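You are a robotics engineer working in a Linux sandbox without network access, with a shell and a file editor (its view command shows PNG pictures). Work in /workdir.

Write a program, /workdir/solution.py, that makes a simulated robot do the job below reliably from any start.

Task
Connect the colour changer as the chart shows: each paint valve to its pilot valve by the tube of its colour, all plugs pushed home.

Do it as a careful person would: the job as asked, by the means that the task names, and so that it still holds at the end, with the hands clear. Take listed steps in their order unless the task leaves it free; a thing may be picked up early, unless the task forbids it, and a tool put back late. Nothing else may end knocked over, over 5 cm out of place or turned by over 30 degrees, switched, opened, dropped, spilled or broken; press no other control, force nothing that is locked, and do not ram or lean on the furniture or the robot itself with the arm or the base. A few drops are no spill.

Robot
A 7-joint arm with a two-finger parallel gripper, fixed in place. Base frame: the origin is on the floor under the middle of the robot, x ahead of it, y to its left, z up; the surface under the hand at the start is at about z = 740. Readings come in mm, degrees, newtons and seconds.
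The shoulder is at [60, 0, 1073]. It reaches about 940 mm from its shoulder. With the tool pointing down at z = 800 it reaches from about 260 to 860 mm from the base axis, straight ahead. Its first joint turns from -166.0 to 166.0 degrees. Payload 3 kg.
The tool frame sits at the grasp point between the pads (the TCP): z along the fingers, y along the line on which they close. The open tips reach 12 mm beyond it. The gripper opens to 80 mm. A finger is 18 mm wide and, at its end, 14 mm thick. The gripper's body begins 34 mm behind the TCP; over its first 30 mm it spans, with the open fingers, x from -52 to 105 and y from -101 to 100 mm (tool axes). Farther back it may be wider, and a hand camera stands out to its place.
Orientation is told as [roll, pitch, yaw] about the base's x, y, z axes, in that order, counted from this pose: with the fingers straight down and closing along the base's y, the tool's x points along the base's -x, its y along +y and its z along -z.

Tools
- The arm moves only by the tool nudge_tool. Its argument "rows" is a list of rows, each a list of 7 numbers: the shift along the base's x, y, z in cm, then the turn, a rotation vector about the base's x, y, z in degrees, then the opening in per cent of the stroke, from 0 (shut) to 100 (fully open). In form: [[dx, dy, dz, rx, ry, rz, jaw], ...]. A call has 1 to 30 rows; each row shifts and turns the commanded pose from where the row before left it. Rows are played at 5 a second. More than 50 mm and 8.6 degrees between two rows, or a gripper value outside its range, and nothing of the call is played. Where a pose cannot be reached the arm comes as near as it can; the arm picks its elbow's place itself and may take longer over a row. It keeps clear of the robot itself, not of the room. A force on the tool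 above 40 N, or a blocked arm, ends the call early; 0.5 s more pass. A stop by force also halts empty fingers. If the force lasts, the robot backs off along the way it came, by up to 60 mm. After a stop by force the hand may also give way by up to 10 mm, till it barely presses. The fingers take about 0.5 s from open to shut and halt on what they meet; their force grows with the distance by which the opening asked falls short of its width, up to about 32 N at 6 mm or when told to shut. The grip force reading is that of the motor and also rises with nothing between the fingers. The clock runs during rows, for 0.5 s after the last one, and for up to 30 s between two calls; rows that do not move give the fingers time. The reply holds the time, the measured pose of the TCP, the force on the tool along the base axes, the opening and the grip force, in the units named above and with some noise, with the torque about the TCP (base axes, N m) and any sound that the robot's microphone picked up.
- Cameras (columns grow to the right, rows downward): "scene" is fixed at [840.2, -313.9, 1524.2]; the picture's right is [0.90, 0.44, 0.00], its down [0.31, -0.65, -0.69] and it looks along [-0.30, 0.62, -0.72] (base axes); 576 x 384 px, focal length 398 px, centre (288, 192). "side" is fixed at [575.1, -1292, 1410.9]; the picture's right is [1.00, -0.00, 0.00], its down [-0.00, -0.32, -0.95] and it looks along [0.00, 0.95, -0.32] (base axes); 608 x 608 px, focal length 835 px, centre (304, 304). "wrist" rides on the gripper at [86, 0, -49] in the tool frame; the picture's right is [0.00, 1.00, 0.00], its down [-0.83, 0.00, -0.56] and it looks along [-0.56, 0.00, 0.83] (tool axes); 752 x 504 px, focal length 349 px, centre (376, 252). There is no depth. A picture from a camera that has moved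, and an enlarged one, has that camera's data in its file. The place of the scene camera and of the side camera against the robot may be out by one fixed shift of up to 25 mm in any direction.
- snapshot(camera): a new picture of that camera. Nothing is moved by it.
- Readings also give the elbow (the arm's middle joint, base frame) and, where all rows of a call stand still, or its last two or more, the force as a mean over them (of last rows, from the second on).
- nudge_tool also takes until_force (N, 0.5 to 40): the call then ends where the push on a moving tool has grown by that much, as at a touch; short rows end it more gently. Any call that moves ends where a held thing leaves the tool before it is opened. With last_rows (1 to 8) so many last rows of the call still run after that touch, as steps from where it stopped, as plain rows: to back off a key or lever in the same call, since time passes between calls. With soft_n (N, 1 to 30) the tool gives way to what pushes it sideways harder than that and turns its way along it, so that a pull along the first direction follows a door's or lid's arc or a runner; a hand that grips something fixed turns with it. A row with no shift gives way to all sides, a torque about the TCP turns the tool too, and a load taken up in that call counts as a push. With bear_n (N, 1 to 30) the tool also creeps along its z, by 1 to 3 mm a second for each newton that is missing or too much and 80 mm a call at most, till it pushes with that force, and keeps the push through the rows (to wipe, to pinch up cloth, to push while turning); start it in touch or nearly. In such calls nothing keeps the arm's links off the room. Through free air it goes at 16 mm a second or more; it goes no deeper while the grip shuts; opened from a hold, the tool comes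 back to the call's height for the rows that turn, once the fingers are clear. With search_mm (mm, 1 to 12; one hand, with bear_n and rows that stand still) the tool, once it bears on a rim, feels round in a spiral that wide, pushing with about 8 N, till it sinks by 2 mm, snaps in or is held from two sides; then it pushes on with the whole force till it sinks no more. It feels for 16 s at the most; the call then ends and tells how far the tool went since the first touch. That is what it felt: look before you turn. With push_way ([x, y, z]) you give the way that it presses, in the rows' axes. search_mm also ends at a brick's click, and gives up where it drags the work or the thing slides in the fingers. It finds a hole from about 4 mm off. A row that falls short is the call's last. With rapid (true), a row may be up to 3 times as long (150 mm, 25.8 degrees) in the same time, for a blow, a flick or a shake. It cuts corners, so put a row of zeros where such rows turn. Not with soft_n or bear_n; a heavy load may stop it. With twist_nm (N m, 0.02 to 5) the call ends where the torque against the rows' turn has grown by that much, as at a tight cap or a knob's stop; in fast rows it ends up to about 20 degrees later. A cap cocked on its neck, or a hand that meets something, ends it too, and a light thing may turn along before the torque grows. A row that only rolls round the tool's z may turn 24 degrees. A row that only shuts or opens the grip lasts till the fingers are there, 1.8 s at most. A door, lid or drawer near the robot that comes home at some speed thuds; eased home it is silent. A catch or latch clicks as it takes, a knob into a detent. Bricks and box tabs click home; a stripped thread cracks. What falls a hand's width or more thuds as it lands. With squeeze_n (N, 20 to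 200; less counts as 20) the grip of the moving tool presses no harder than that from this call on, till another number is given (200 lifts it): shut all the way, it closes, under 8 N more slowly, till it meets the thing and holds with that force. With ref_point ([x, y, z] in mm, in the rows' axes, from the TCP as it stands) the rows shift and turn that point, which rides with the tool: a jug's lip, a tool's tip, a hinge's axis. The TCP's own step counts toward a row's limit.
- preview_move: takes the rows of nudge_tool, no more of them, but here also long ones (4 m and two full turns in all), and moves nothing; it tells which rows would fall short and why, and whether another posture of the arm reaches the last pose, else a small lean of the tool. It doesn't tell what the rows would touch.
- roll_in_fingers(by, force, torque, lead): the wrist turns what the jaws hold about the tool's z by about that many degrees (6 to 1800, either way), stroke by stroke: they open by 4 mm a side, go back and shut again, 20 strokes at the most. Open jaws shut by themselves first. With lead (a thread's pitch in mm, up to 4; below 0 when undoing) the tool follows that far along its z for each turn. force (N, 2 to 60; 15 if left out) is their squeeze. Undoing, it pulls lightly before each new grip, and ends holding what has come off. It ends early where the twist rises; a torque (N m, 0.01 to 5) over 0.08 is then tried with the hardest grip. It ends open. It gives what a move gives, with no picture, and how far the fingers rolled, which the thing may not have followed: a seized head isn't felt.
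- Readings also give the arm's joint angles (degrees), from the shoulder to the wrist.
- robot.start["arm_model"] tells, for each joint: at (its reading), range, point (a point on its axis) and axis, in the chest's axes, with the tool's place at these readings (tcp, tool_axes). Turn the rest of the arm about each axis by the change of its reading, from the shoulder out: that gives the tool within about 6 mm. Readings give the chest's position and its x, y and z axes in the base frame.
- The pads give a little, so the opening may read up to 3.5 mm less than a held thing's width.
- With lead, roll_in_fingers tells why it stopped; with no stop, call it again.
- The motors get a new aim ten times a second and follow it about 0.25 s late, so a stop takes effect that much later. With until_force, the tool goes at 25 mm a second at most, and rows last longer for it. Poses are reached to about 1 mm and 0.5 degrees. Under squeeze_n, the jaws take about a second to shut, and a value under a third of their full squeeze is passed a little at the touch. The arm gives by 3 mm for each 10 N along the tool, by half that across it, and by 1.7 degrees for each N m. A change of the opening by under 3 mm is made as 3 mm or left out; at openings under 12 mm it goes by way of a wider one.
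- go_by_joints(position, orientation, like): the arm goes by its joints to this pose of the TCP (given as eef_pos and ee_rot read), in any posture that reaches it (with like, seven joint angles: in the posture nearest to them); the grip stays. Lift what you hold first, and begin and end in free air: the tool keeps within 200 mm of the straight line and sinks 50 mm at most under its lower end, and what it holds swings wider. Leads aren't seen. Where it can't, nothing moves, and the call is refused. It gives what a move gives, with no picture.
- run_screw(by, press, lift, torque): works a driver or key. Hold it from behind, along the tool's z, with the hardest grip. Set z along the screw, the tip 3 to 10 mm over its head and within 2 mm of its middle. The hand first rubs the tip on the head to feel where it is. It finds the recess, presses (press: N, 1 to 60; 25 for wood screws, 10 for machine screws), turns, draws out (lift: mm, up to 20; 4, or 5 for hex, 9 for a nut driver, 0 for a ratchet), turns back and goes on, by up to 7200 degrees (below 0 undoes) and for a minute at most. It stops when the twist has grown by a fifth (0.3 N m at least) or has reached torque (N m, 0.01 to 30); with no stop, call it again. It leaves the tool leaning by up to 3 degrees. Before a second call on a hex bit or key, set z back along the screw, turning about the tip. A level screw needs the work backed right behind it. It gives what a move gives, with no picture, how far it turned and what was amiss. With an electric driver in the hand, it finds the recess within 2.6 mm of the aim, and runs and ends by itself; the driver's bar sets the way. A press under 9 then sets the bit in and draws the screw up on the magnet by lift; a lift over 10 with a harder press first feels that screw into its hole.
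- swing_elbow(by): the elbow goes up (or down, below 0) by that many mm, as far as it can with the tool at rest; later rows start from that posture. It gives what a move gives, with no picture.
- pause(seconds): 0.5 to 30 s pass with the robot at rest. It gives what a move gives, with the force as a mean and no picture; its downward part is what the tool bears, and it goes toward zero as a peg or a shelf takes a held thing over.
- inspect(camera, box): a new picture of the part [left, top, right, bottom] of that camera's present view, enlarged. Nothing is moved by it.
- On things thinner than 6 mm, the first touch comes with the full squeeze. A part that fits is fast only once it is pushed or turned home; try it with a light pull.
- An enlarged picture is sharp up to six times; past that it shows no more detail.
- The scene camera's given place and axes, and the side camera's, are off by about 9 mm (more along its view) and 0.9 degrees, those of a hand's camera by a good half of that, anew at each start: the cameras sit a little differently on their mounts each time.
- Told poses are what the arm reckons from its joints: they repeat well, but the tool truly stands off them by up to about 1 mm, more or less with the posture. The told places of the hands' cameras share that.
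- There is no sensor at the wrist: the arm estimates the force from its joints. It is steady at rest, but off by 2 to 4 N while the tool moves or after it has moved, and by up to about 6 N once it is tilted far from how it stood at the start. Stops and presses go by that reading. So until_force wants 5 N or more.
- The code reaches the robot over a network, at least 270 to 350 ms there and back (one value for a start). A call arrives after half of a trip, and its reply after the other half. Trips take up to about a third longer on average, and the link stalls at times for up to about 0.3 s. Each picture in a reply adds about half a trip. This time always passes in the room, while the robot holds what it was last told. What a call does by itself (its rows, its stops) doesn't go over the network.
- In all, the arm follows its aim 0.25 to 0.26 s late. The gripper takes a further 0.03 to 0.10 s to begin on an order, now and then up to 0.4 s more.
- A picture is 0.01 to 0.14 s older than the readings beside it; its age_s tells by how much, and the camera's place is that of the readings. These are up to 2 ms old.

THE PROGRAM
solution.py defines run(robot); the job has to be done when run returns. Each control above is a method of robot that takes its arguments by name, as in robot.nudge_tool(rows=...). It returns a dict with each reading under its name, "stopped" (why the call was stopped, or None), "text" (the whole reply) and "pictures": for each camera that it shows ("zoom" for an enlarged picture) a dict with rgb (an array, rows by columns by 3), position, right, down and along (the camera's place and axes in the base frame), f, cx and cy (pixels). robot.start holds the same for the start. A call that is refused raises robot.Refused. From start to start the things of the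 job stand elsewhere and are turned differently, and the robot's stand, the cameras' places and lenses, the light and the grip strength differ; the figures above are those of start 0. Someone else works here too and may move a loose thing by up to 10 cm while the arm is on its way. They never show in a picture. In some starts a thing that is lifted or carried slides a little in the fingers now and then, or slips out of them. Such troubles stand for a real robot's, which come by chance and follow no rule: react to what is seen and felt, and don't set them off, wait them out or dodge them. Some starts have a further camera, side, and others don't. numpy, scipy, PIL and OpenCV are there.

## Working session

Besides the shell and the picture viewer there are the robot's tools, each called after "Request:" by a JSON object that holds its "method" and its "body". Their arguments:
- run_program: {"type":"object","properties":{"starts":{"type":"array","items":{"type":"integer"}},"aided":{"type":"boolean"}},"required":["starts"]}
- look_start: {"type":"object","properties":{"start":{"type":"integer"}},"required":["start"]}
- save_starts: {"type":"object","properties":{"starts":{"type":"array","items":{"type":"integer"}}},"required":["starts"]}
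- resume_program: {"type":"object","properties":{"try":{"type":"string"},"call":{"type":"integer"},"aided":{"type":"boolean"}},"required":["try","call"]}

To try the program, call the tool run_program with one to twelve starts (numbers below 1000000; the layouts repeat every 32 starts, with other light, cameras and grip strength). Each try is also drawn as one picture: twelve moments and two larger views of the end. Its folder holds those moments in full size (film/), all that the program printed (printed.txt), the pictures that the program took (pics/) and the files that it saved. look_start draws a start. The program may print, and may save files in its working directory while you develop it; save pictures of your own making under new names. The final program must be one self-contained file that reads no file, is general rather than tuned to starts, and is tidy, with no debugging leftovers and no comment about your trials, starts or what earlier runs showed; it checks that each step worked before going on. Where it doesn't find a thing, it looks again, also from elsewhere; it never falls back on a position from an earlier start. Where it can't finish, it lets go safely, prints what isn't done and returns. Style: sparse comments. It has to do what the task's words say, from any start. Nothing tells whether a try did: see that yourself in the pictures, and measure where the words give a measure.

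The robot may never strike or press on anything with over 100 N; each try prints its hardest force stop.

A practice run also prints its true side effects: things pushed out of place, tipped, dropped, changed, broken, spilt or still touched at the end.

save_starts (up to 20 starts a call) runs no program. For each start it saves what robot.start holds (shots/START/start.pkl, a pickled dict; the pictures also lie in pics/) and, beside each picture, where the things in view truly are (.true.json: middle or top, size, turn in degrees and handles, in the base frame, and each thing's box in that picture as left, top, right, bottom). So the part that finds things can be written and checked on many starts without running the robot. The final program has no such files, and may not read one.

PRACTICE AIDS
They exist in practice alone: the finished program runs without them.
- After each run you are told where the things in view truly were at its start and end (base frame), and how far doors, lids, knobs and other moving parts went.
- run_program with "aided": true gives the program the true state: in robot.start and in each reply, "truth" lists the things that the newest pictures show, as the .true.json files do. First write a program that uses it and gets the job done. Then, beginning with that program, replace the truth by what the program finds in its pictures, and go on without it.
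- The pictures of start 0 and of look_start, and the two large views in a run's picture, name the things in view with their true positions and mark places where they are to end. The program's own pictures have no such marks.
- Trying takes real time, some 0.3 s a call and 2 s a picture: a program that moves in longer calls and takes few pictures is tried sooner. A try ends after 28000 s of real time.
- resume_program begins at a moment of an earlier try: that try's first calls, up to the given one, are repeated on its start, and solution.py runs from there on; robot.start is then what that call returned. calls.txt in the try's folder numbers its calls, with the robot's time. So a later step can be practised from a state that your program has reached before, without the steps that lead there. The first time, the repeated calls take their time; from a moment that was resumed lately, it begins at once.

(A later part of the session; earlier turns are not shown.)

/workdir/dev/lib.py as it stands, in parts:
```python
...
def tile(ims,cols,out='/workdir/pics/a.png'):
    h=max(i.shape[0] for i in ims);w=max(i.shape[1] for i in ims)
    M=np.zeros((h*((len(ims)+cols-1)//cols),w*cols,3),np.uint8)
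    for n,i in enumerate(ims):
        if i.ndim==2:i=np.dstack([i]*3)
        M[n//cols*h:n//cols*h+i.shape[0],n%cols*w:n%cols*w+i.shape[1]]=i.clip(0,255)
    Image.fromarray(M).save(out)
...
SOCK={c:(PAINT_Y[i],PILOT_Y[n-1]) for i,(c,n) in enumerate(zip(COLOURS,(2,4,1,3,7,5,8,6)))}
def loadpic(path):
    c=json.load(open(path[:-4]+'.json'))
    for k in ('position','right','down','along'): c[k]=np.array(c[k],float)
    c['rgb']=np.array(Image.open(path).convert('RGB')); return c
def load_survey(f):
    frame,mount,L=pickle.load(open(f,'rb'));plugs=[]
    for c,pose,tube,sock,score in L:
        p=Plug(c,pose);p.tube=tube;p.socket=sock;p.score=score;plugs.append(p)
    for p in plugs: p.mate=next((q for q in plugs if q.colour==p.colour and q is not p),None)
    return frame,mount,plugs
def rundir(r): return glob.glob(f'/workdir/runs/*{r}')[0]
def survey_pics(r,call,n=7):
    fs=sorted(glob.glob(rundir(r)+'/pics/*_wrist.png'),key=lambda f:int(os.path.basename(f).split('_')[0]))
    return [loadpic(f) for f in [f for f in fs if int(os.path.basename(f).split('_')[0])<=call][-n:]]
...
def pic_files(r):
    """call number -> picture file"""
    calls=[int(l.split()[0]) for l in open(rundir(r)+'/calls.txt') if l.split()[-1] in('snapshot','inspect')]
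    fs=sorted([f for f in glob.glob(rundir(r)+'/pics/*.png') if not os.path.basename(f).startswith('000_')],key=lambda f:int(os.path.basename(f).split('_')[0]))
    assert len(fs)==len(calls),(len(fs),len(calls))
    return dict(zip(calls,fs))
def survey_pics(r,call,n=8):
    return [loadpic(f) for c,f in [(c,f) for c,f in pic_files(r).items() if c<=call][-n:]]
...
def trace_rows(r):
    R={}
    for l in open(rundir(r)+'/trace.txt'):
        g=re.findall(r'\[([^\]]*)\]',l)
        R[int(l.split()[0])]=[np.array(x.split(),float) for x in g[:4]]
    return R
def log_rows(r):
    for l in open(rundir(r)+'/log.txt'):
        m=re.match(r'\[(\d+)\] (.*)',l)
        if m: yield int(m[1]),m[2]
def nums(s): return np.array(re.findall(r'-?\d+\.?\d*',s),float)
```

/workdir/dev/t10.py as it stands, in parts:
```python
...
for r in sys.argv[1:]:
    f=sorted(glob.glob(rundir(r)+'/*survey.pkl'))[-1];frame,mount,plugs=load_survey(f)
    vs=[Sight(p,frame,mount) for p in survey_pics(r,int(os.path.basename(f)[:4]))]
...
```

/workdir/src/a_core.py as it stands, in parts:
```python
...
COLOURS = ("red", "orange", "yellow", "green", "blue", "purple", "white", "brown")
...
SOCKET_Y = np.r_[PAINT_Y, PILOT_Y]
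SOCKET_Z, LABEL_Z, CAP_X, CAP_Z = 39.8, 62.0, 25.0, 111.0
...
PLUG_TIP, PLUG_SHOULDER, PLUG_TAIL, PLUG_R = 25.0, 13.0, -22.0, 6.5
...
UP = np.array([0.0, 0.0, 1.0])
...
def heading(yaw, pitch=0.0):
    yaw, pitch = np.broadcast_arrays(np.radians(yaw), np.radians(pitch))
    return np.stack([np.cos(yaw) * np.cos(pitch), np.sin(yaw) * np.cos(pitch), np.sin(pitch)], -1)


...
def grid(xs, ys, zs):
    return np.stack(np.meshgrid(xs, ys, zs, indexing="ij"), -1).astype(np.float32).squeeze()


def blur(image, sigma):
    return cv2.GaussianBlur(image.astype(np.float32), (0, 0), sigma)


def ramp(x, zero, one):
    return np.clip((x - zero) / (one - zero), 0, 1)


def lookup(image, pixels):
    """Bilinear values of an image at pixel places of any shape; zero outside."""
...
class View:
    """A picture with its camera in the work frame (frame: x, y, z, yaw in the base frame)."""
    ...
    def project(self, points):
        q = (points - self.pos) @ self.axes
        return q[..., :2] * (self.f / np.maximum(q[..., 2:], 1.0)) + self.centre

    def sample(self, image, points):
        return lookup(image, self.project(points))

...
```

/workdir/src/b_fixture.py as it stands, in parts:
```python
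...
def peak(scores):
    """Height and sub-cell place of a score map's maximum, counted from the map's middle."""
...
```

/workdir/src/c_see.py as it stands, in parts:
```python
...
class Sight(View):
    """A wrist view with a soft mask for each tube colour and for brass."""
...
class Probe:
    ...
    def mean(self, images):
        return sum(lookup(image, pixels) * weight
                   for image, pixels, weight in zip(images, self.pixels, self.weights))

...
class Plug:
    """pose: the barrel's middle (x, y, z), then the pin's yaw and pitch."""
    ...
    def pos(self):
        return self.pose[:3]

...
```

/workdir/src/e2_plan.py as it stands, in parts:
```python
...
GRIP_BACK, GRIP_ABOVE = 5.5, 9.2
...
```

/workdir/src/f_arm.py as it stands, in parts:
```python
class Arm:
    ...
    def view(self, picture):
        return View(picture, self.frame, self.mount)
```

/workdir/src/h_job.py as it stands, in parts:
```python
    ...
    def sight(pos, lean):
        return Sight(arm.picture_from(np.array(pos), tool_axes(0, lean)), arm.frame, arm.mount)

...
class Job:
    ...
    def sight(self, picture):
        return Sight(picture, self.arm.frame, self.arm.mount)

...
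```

View /workdir/pics/a.png

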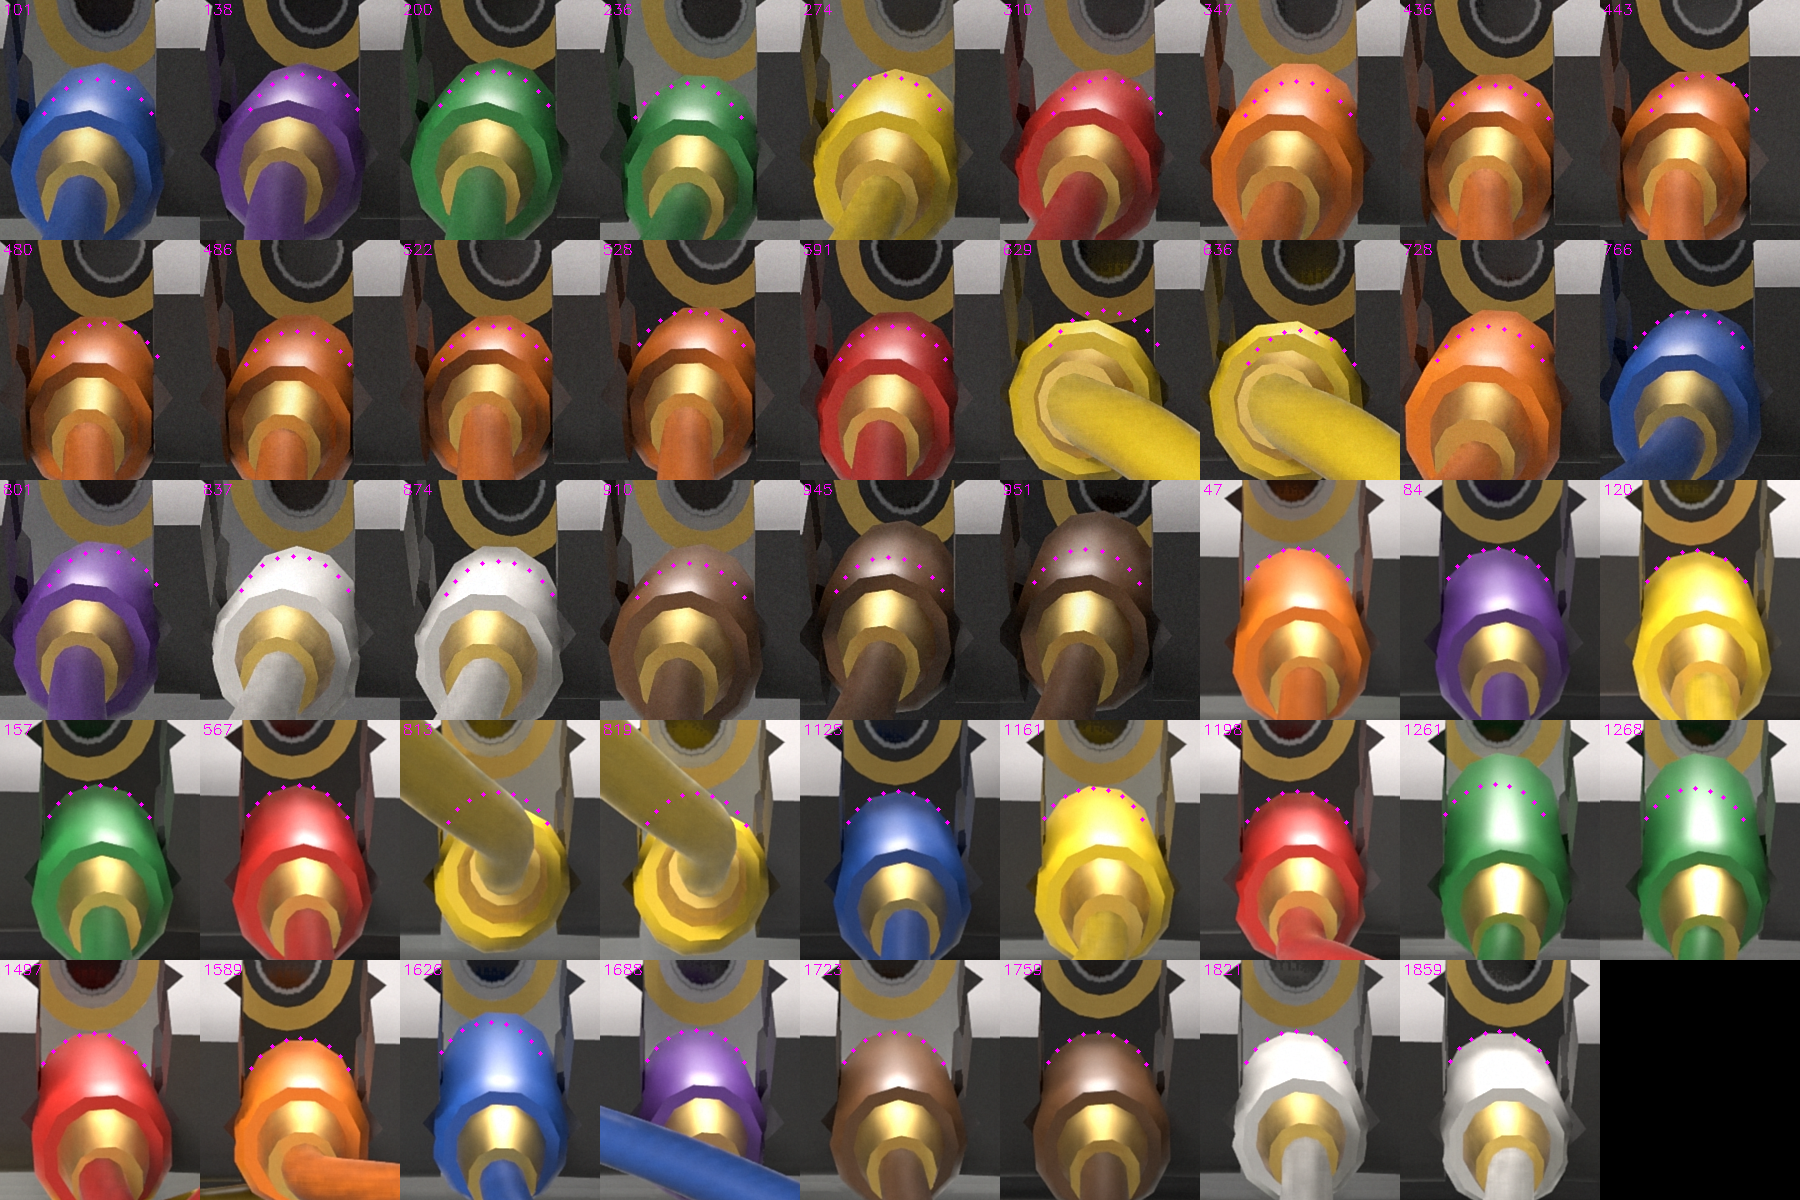

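```bash
cd /workdir/dev && cat > t11.py <<'E'
from lib import *
LOG=lambda *a:None
def find_arc(view, image, centre, low, high, shade):
    """Where a round pattern, shade(radius), best matches a strip of the picture: score and middle."""
    def strip(margin):
        return grid(0, cell * np.arange(-20 - margin // 2, 21 + margin // 2),
                    cell * np.arange(round(low / cell) - margin, round(high / cell) + margin))
    cell = 0.2
    template = blur(shade(np.linalg.norm(strip(0), axis=-1)), 1.5)
    score, shift = peak(cv2.matchTemplate(view.sample(image, centre + strip(24)), template, cv2.TM_CCOEFF_NORMED))
    return score, centre + np.r_[0, shift * cell]
ims=[]
for r in sys.argv[1:]:
    frame,mount,_=load_survey(sorted(glob.glob(rundir(r)+'/*survey.pkl'))[0]);T=trace_rows(r);P=pic_files(r)
    for c,l in log_rows(r):
        if l.startswith('PICK ') and 'to' in l:
            col=l.split()[1];n=nums(l);y=n[5];skew=abs(n[9]-n[3]);ahead=(n[:3]-n[6:9])@heading(n[9])+skew/8
        if l.startswith('held'):
            s=View(loadpic(P[c]),frame,mount);pos=T[c-1][0];exp=pos+[ahead,0,-GRIP_ABOVE];rgb=blur(s.rgb,1)
            sh_,hole=find_arc(s,rgb[...,0]-rgb[...,2],np.array([0,y,SOCKET_Z]),-9,9,lambda r:(r>5.75)&(r<8.5))
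            block=s.sample(rgb,hole+[0,0,-9.3])
            sc,sh=find_arc(s,ramp(np.linalg.norm(rgb-block,axis=-1),10,40),exp+[13,0,0],4.5,7.5,lambda r:r<6.4)
            s2,re_=find_arc(s,np.log(rgb.mean(-1)+10),exp-[13,0,0],3,7.7,lambda r:abs(r-5.3)>0.8)
            old=nums(l)
            print(r,c,col,skew.round(),'hole %.2f'%sh_,hole[1:]-[y,SOCKET_Z],'front %.2f'%sc,(sh-exp)[1:],'rear %.2f'%s2,(re_-exp)[1:],'pitch %.1f'%np.degrees((sh-re_)[2]/26),'old',np.array([old[1]+13*np.radians(old[3]),old[2]+13*np.radians(old[4])]),old[4])
            im=s.rgb.copy()
            for q in (sh,re_):
              for a in np.arange(-60,61,15): cv2.circle(im,tuple(np.rint(s.project(q+6.3*np.array([0,np.sin(np.radians(a)),np.cos(np.radians(a))]))).astype(int)),2,(255,0,255),-1)
            u,v=s.project(exp).astype(int);im=np.ascontiguousarray(im[max(v-80,0):v+160,u-100:u+100][::-1,::-1]);cv2.putText(im,str(c),(2,14),0,0.5,(255,0,255));ims.append(im)
tile(ims,9)
E
python3 t11.py 010_start25 010_start0
```

```text
010_start25 136 yellow 0.0 hole 0.96 [-0.  0.] front 0.90 [0.3 0.2] rear 0.46 [ 0.6 -0.4] pitch 1.4 old [0.1 0.3] -1.6
010_start25 172 blue 0.0 hole 0.98 [-0.   0.1] front 0.89 [ 0.6 -0.3] rear 0.52 [ 0.9 -0.8] pitch 1.0 old [ 0.5 -0.1] -0.8
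010_start25 227 purple 0.0 hole 0.98 [-0.1  0.1] front 0.97 [0.3 0. ] rear 0.53 [ 0.6 -0.5] pitch 1.2 old [0.3 0.1] 0.3
010_start25 290 white 0.0 hole 0.98 [-0.1  0.1] front 0.89 [ 0.7 -0.4] rear 0.61 [ 0.8 -1.4] pitch 2.3 old [ 0.6 -0.3] -0.7
010_start25 374 purple 10.0 hole 0.99 [-0.3  0.2] front 0.96 [ 0.2 -0.9] rear 0.58 [ 0.7 -1.5] pitch 1.4 old [ 0.1 -0.8] 0.2
010_start25 409 blue 0.0 hole 0.99 [-0.4  0.2] front 0.64 [ 0.2 -1. ] rear 0.58 [0.8 0. ] pitch -2.2 old [0.5 0.6] 0.4
010_start25 465 white 0.0 hole 0.98 [-0.2  0.1] front 0.44 [-0.  -1.4] rear 0.49 [-0.3 -4.5] pitch 6.7 old [ 0.1 -0. ] -1.9
010_start25 501 orange 0.0 hole 0.95 [-0.1 -0. ] front 0.93 [0.1 0.3] rear 0.52 [ 0.4 -0.1] pitch 1.0 old [0.1 0.3] -2.0
010_start25 536 yellow 0.0 hole 0.95 [ 0.5 -0.1] front 0.62 [2.2 1.3] rear 0.47 [ 0.8 -0.7] pitch 4.3 old [0.5 0.3] -1.1
010_start25 592 red 40.0 hole 0.97 [0.2 0.1] front 0.94 [ 1.1 -1.2] rear 0.51 [ 0.6 -1.6] pitch 1.0 old [ 1.3 -0.4] -0.5
010_start25 598 red 40.0 hole 0.93 [0.  0.1] front 0.68 [ 0.1 -2.7] rear 0.48 [ 0.7 -2. ] pitch -1.7 old [0.9 0.4] 2.4
010_start25 635 red 30.0 hole 0.91 [ 0.2 -0. ] front 0.60 [ 0.1 -2.2] rear 0.51 [ 0.8 -0.9] pitch -3.0 old [0.5 0.8] 0.8
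010_start25 641 red 30.0 hole 0.92 [ 0.1 -0.1] front 0.64 [ 0.3 -1.5] rear 0.48 [ 0.8 -1.1] pitch -1.0 old [-0.2  3.4] 6.8
010_start25 678 green 0.0 hole 0.99 [ 0.5 -0.2] front 0.76 [-0.1 -1.5] rear 0.47 [ 0.6 -0.8] pitch -1.5 old [0.3 0.3] 1.2
010_start25 715 green 10.0 hole 0.98 [-0.1 -0.1] front 0.98 [ 0.7 -0.6] rear 0.50 [1.7 3.8] pitch -9.6 old [ 0.6 -0.2] 1.2
010_start25 779 red 0.0 hole 0.96 [ 0.2 -0.1] front 0.97 [ 1.  -1.1] rear 0.53 [ 0.9 -1.6] pitch 1.3 old [ 0.8 -1.1] -1.0
010_start25 843 red 10.0 hole 0.96 [ 0.4 -0.3] front 0.53 [ 0.2 -1.1] rear 0.38 [0.8 0.1] pitch -2.7 old [0.5 0.3] -1.3
010_start25 880 brown 0.0 hole 0.98 [-0.1  0. ] front 0.90 [ 0.8 -0.7] rear 0.59 [ 0.6 -1.2] pitch 1.2 old [ 0.4 -0.4] -1.1
010_start25 916 brown 10.0 hole 0.98 [-0.5  0.1] front 0.89 [ 0.2 -0.4] rear 0.55 [ 0.4 -0.4] pitch -0.0 old [ 0.2 -0.1] -2.0
010_start25 951 orange 0.0 hole 0.95 [0.4 0. ] front 0.97 [ 0.4 -0.4] rear 0.48 [ 0.8 -1.5] pitch 2.4 old [ 0.4 -0.5] -1.1
010_start0 47 orange 0.0 hole 0.96 [0.1 0.2] front 0.60 [ 0.3 -1. ] rear 0.60 [ 0.1 -0.5] pitch -1.2 old [-0.   0.3] -1.0
010_start0 84 purple 0.0 hole 0.99 [-0.2  0.2] front 0.64 [-0.1 -1.4] rear 0.66 [-0.  -0.5] pitch -1.8 old [-0.3  0.2] 0.9
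010_start0 120 yellow 0.0 hole 0.97 [0.2 0.2] front 0.71 [ 0.1 -0.2] rear 0.56 [ 0.1 -0.8] pitch 1.2 old [-0.1 -0. ] -1.1
010_start0 157 green 0.0 hole 0.99 [0.4 0.1] front 0.53 [-0.3 -0.4] rear 0.56 [0.1 0. ] pitch -1.0 old [-0.1  0.5] 0.0
010_start0 567 red 0.0 hole 0.97 [0.3 0.1] front 0.88 [-0.   0.5] rear 0.55 [ 0.1 -0.1] pitch 1.3 old [-0.1  0.6] -0.3
010_start0 813 yellow 0.0 hole 0.85 [-0.   0.6] front 0.42 [ 2.3 -1.1] rear 0.00 [0. 0.] pitch -2.3 old [ 0.  -1.3] -8.5
010_start0 819 yellow 0.0 hole 0.81 [0.2 0.3] front 0.46 [ 0.1 -3.8] rear 0.00 [0. 0.] pitch -8.4 old [-0.1 -1.1] -7.4
010_start0 1125 blue 0.0 hole 0.98 [-0.3  0.3] front 0.74 [-0.1 -0.3] rear 0.66 [ 0.1 -0.5] pitch 0.6 old [-0.4  0.1] -0.6
010_start0 1161 yellow 10.0 hole 0.90 [0.  0.1] front 0.54 [-0.1 -1.3] rear 0.63 [-0.2 -0.2] pitch -2.3 old [-0.1  0.8] -0.9
010_start0 1198 red 0.0 hole 0.97 [0.5 0.3] front 0.94 [0.1 0.1] rear 0.48 [ 0.2 -0. ] pitch 0.3 old [ 0. -0.] -0.6
010_start0 1261 green 20.0 hole 0.61 [0.  0.5] front 0.25 [2.  0.3] rear 0.64 [-0.2 -0.4] pitch 1.6 old [-0.5  4.6] 9.2
010_start0 1268 green 20.0 hole 0.58 [-0.2  0.5] front 0.26 [ 2.3 -1. ] rear 0.64 [-0.1 -0.7] pitch -0.6 old [-0.2  4.5] 9.5
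010_start0 1497 red 0.0 hole 0.95 [ 0.2 -0.1] front 0.50 [ 0.1 -2.2] rear 0.64 [ 0.1 -1.1] pitch -2.3 old [ 0.3 -0.2] -0.1
010_start0 1589 orange 20.0 hole 0.96 [0.3 0.2] front 0.91 [-0.4 -0.6] rear 0.57 [ 0.1 -0.5] pitch -0.2 old [-0.4 -0.4] -4.8
010_start0 1626 blue 10.0 hole 0.70 [0.3 0.5] front 0.29 [-2.1 -0. ] rear 0.64 [ 0.2 -0.6] pitch 1.3 old [0.1 2.4] 5.2
010_start0 1688 purple 10.0 hole 0.98 [-0.1  0.1] front 0.67 [-0.3 -1.4] rear 0.63 [-0.2 -0.1] pitch -2.8 old [0.1 0.4] -0.5
010_start0 1723 brown 0.0 hole 0.99 [-0.1  0.1] front 0.98 [0.3 0.1] rear 0.64 [ 0.2 -0.4] pitch 0.9 old [0.2 0.1] -1.2
010_start0 1759 brown 0.0 hole 0.99 [-0.   0.2] front 0.96 [-0.1  0.1] rear 0.64 [ 0.1 -0.7] pitch 1.7 old [-0.2 -0. ] -1.1
010_start0 1821 white 0.0 hole 0.99 [-0.1  0.2] front 0.48 [-0.  -1.2] rear 0.61 [0.2 0.3] pitch -3.4 old [-0.  -0.1] -3.2
010_start0 1859 white 20.0 hole 0.99 [-0.6  0.3] front 0.33 [0.9 4.5] rear 0.71 [-0.2 -0.5] pitch 11.2 old [-0.1  0.4] -2.0
```

View /workdir/pics/a.png

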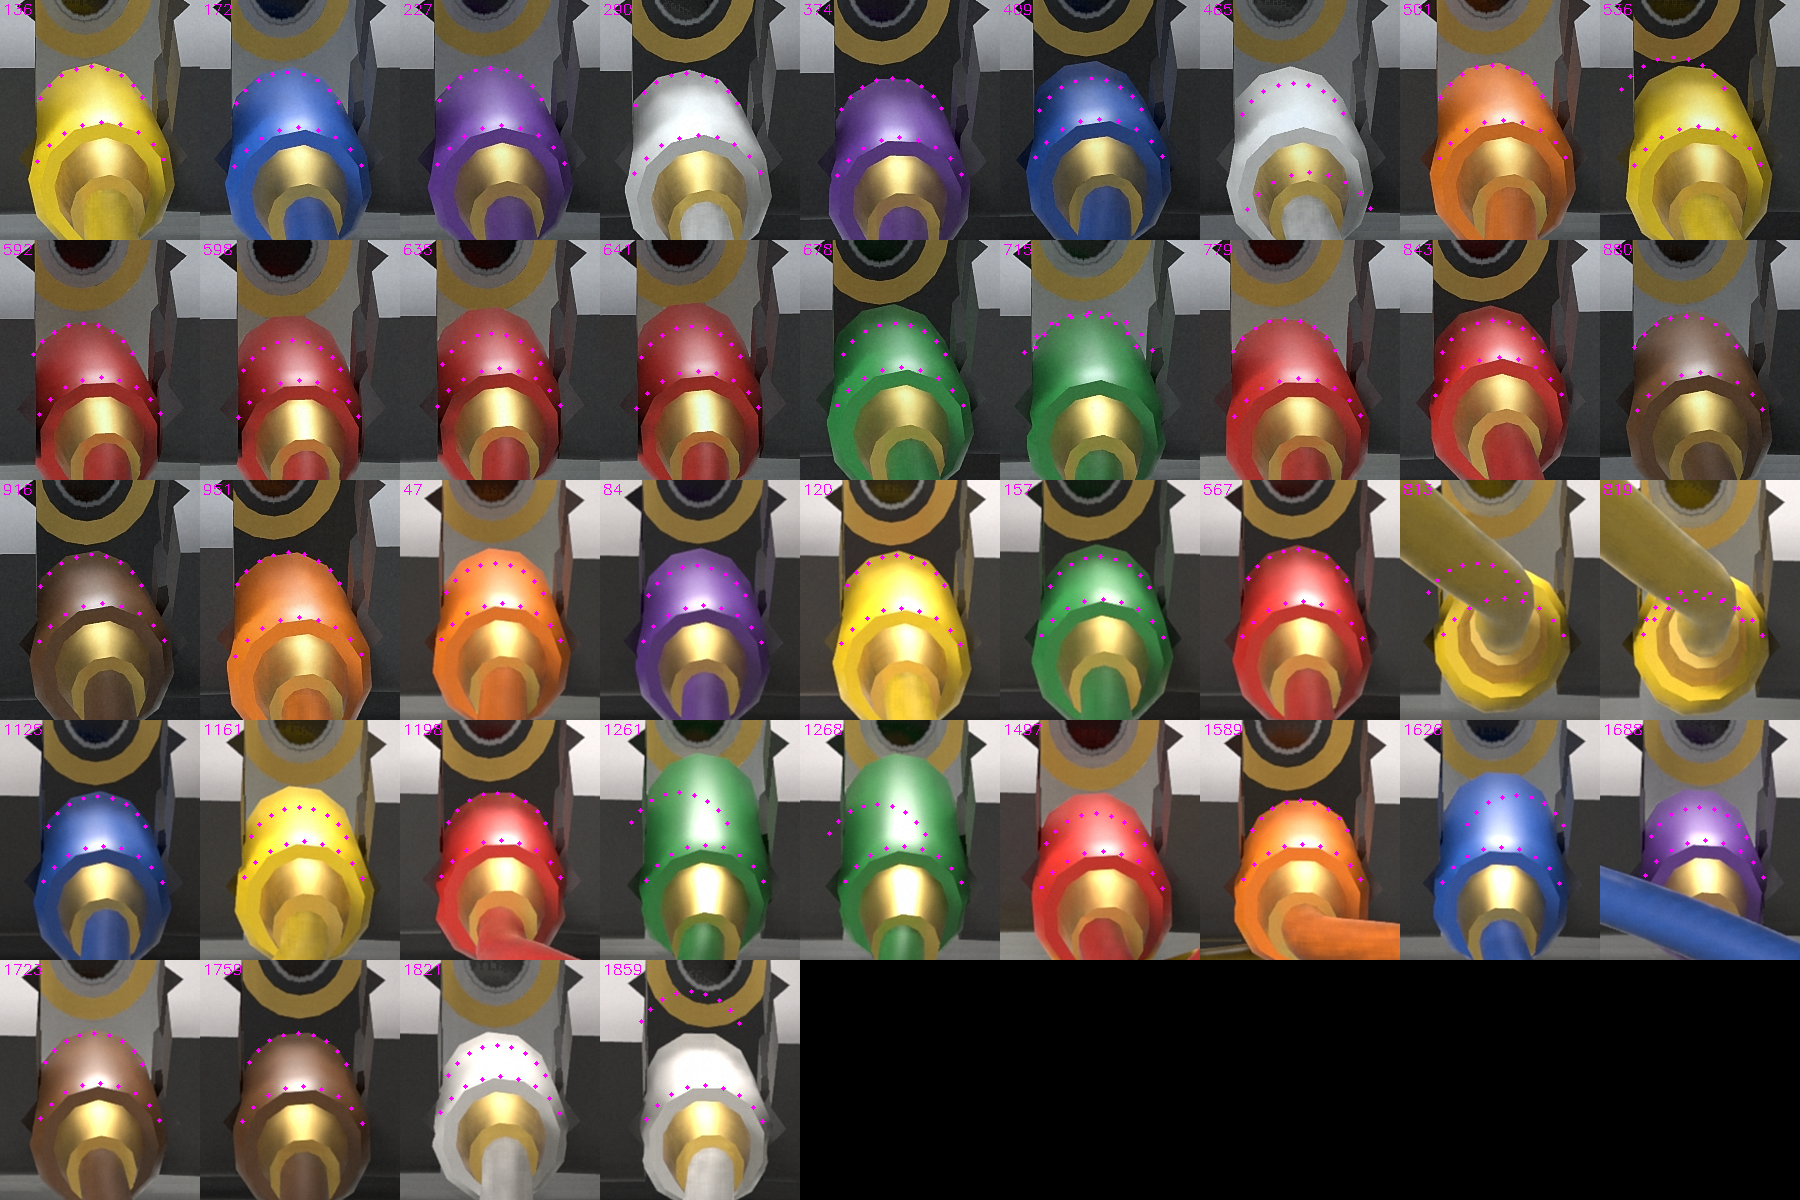

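```bash
cd /workdir && cp -r src dev/src_010 && cat > src/c_socket.py <<'E'
def find_arc(view, image, centre, span, reach, shade):
    """Where a round pattern, shade(radius), best matches an upright strip: its contrast and its middle."""
    def strip(margin):
        return grid(0, cell * np.arange(-20 - margin // 2, 21 + margin // 2),
                    cell * np.arange(round(span[0] / cell) - margin, round(span[1] / cell) + margin))

    cell = 0.2
    template = blur(shade(np.linalg.norm(strip(0), axis=-1)), 1.5)
    patch = view.sample(image, centre + strip(round(reach / cell)))
    score, shift = peak(cv2.matchTemplate(patch, template, cv2.TM_CCOEFF))
    return score / (template.size * template.var()), centre + np.r_[0, shift * cell]


def find_held(view, expected, y):
    """The held plug and the socket's hole, from a close view between the shut fingers."""
    rgb, socket = blur(view.rgb, 1), np.array([0, y, SOCKET_Z])
    brass = (rgb[..., 0] - rgb[..., 2]) / (rgb[..., 0] + 20)
    ring, hole = find_arc(view, brass, socket, (-9.5, 8), 3, lambda r: (r > 5.75) & (r < 8.5))
    hole = hole if ring > 0.25 else socket
    solid = ramp(np.linalg.norm(rgb - view.sample(rgb, hole - 9.5 * UP), axis=-1), 15, 45)
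    half = np.array([PLUG_SHOULDER, 0, 0])
    edge, front = find_arc(view, solid, expected + half, (5.2, 7.4), 5, lambda r: r < 6.4)
    band, rear = find_arc(view, np.log(rgb.mean(-1) + 10), expected - half, (3, 7.5), 3.2,
                          lambda r: abs(r - 4.9) > 0.8)
    LOG("held", "ring", ring, hole - socket, "front", edge, front - expected, "rear", band, rear - expected)  # DEV
    front = front if edge > 0.5 else expected + half
    rear = rear if band > 0.08 else expected - half
    return Plug(None, [*(front + rear) / 2, 0, np.degrees((front - rear)[2] / (2 * PLUG_SHOULDER))]), hole


def seat_gap(sight, colour, y):
    """How far a plug stands off its socket, from the face that shows between its barrel and the ring."""
    cell = 0.25
    pixels = sight.project(grid(0, y + np.arange(-2.5, 2.6, 0.5), SOCKET_Z + np.arange(-16, 13, cell)))
    chroma, light = (lookup(image, pixels) for image in (np.hypot(sight.a, sight.b), sight.light))
    own = chroma + (colour == "white") * (light - np.median(light[:, -4:])).clip(0)
    rim = np.minimum(np.maximum.accumulate(own, 1), np.maximum.accumulate(own[:, ::-1], 1)[:, ::-1])
    face = cell * np.median(ramp(own / (rim + 1), 0.7, 0.4).clip(0, rim > 25).sum(1))
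    return face * abs(sight.pos[0]) / (sight.pos[2] - SOCKET_Z)


E
cd dev && cat > t12.py <<'E'
from lib import *
for r in sys.argv[1:]:
    f=sorted(glob.glob(rundir(r)+'/*survey.pkl'))[-1];frame,mount,plugs=load_survey(f)
    vs=[Sight(p,frame,mount) for p in survey_pics(r,int(os.path.basename(f)[:4]))]
    out=[]
    for y in sorted(SOCKET_Y,reverse=True):
        c=next(c for c in COLOURS if y in SOCK[c])
        out.append(seat_gap(min(vs,key=lambda v:abs(v.pos[1]-y)+abs(v.pos[0])),c,y))
    print(r,np.array(out))
E
python3 t12.py 010_start18 010_start0 010_start5 010_start6
cat > t11.py <<'E'
from lib import *
for r in sys.argv[1:]:
    frame,mount,_=load_survey(sorted(glob.glob(rundir(r)+'/*survey.pkl'))[0]);T=trace_rows(r);P=pic_files(r)
    for c,l in log_rows(r):
        if l.startswith('PICK ') and 'to' in l:
            col=l.split()[1];n=nums(l);y=n[5];skew=abs(n[9]-n[3]);ahead=(n[:3]-n[6:9])@heading(n[9])+skew/8
        if l.startswith('held'):
            s=View(loadpic(P[c]),frame,mount);pos=T[c-1][0];exp=pos+[ahead,0,-GRIP_ABOVE]
            print(c,col,end=' ');find_held(s,exp,y)
E
python3 t11.py 010_start25 010_start12 | sed -E 's/ +/ /g' | head -42
```

```text
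010_start18 [1.  0.  1.7 0.  0.4 0.  0.  0.  1.2 0.  0.3 0.  0.3 0.  0.  1.2]
010_start0 [0.  0.  0.  0.  0.  0.5 0.4 3.  2.8 2.2 0.  0.  1.  0.  1.5 0. ]
010_start5 [0.  0.  0.  0.  2.6 1.7 1.8 0.9 3.4 2.2 0.  0.  0.  0.  0.  0. ]
010_start6 [0.  0.  0.  0.  1.6 3.3 1.4 3.7 3.4 3.1 0.  1.7 0.  0.  0.  0. ]
136 yellow held ring 0.38 [ 0. -0.1 0.1] front 0.18 [13. 0.3 -0.4] rear 0.23 [-13. 0.5 -0.1]
172 blue held ring 0.67 [0. 0. 0.] front 0.63 [13. 0.2 -1.4] rear 0.34 [-13. 0.8 -0.4]
227 purple held ring 0.57 [ 0. -0.2 0.2] front 1.1 [13. 0.3 -0.1] rear 0.36 [-13. 0.6 -0.1]
290 white held ring 0.55 [ 0. -0.1 0.1] front 0.25 [13. 2.2 -3.8] rear 0.37 [-13. 0.8 -1.1]
374 purple held ring 0.58 [ 0. -0.3 0.2] front 1.13 [13. 0.2 -1. ] rear 0.42 [-13. 0.7 -1.1]
409 blue held ring 0.64 [ 0. -0.5 0.1] front 0.84 [13. 0.2 -1.3] rear 0.45 [-13. 0.7 0.4]
465 white held ring 0.51 [ 0. -0.2 0.1] front 0.66 [13. -0. -1.8] rear 0.28 [-13. 0.7 -0.8]
501 orange held ring 0.36 [ 0. -0.1 0.1] front 1.13 [13. 0.2 0.3] rear 0.31 [-13. 0.3 0.3]
536 yellow held ring 0.4 [ 0. 0.5 -0. ] front 0.7 [13. 0.2 -1.3] rear 0.24 [-13. 0.8 -0.4]
592 red held ring 0.43 [0. 0.2 0.2] front 1.03 [13. 1.2 -1.3] rear 0.41 [-13. 0.6 -1.2]
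598 red held ring 0.41 [0. 0.1 0.2] front 0.76 [13. -0.1 -2.9] rear 0.4 [-13. 0.9 -1.6]
635 red held ring 0.39 [0. 0.2 0. ] front 0.57 [13. -0.2 -2.7] rear 0.44 [-13. 1. -0.5]
641 red held ring 0.4 [ 0. 0.1 -0. ] front 0.74 [13. 0.1 -1.8] rear 0.42 [-13. 1.1 -0.7]
678 green held ring 0.57 [ 0. 0.6 -0.2] front 0.9 [13. 0. -1.4] rear 0.31 [-13. 0.5 -0.4]
715 green held ring 0.53 [ 0. -0.1 -0. ] front 0.82 [13. 0.8 -0.7] rear 0.41 [-13. 0.8 -1.1]
779 red held ring 0.36 [ 0. 0.2 -0. ] front 1.13 [13. 0.9 -1.2] rear 0.38 [-13. 0.8 -1.3]
843 red held ring 0.43 [ 0. 0.5 -0.2] front 0.72 [13. 0. -1.3] rear 0.23 [-13. 0.6 0.5]
880 brown held ring 0.47 [ 0. -0.1 0. ] front 0.52 [13. -1. 3.] rear 0.53 [-13. 0.5 -0.8]
916 brown held ring 0.5 [ 0. -0.5 0.2] front 0.7 [13. 0. -0.6] rear 0.48 [-13. 0.4 -0. ]
951 orange held ring 0.42 [0. 0.4 0. ] front 1.12 [13. 0.4 -0.5] rear 0.24 [-13. 0.7 -1.1]
61 purple held ring 0.6 [ 0. -0.1 -0.1] front 0.65 [13. 0.2 -1.7] rear 0.47 [-13. -0.3 0.8]
96 yellow held ring 0.37 [ 0. -0.1 -0.1] front 0.78 [13. -0.3 -1.2] rear 0.22 [-13. -0.3 -3.1]
131 green held ring 0.59 [ 0. -0.1 0.1] front 0.86 [13. -0.3 -0.7] rear 0.33 [-13. -0.3 0.4]
166 yellow held ring 0.46 [ 0. -0.1 0. ] front 0.61 [13. -0.1 -1.7] rear 0.31 [-13. -0.1 -0.3]
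230 green held ring 0.56 [ 0. -0. 0.2] front 0.61 [13. -0.2 -2.3] rear 0.44 [-13. -0.2 -0.5]
267 orange held ring 0.46 [0. 0.1 0. ] front 0.64 [13. 0.1 -1.3] rear 0.34 [-13. -0. 0.]
304 orange held ring 0.5 [ 0. -0. 0.1] front 0.52 [13. 0.1 0.5] rear 0.3 [-13. -0.1 -0.9]
311 orange held ring 0.44 [ 0. -0. -0.1] front 0.75 [13. -0.5 -2.5] rear 0.29 [-13. 0.2 -0.7]
347 orange held ring 0.51 [0. 0.1 0. ] front 0.78 [13. -0.2 -1.2] rear 0.28 [-13. -0.3 -0.1]
385 red held ring 0.47 [0. 0.1 0. ] front 0.27 [13. -1.7 -2.4] rear 0.71 [-13. 0.3 -0.4]
391 red held ring 0.49 [ 0. -0.1 0. ] front 0.28 [13. -1.7 -1.6] rear 0.71 [-13. 0.3 -0.3]
508 blue held ring 0.72 [0. 0.1 0.1] front 0.78 [13. 0.3 -2. ] rear 0.55 [-13. -0. -0.]
544 blue held ring 0.63 [ 0. -0.2 -0. ] front 0.74 [13. 0.1 -1.8] rear 0.38 [-13. -0.3 -0.4]
581 red held ring 0.46 [ 0. 0.3 -0. ] front 0.25 [13. -0.7 -2.9] rear 0.5 [-13. 0.3 0.2]
669 red held ring 0.46 [ 0. -0. -0.] front 0.58 [13. -0.5 -2.3] rear 0.46 [-13. 0.2 0.1]
675 red held ring 0.51 [ 0. -0.3 -0.2] front 0.7 [13. -1. -1.6] rear 0.49 [-13. -0.1 -0.2]
711 red held ring 0.5 [ 0. -0.1 -0. ] front 0.95 [13. -0.2 -2.4] rear 0.32 [-13. -0.3 -1.4]
803 white held ring 0.53 [ 0. -0.1 0.5] front 0.66 [13. -0. -2.] rear 0.28 [-13. -0. -2.2]
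841 white held ring 0.56 [ 0. 0.1 -0. ] front 0.83 [13. -0.1 -1. ] rear 0.46 [-13. 0.2 -0.8]
879 brown held ring 0.53 [ 0. -0.1 0.1] front 0.82 [13. -0.3 -1.1] rear 0.53 [-13. -0.4 0.3]
914 brown held ring 0.52 [ 0. -0.2 0.1] front 0.94 [13. -0.3 -1.1] rear 0.65 [-13. -0.1 0.2]
1006 purple held ring 0.6 [ 0. -0.1 0. ] front 1.1 [13. -0.2 -2.3] rear 0.0 [-13. 0. 0.]
```

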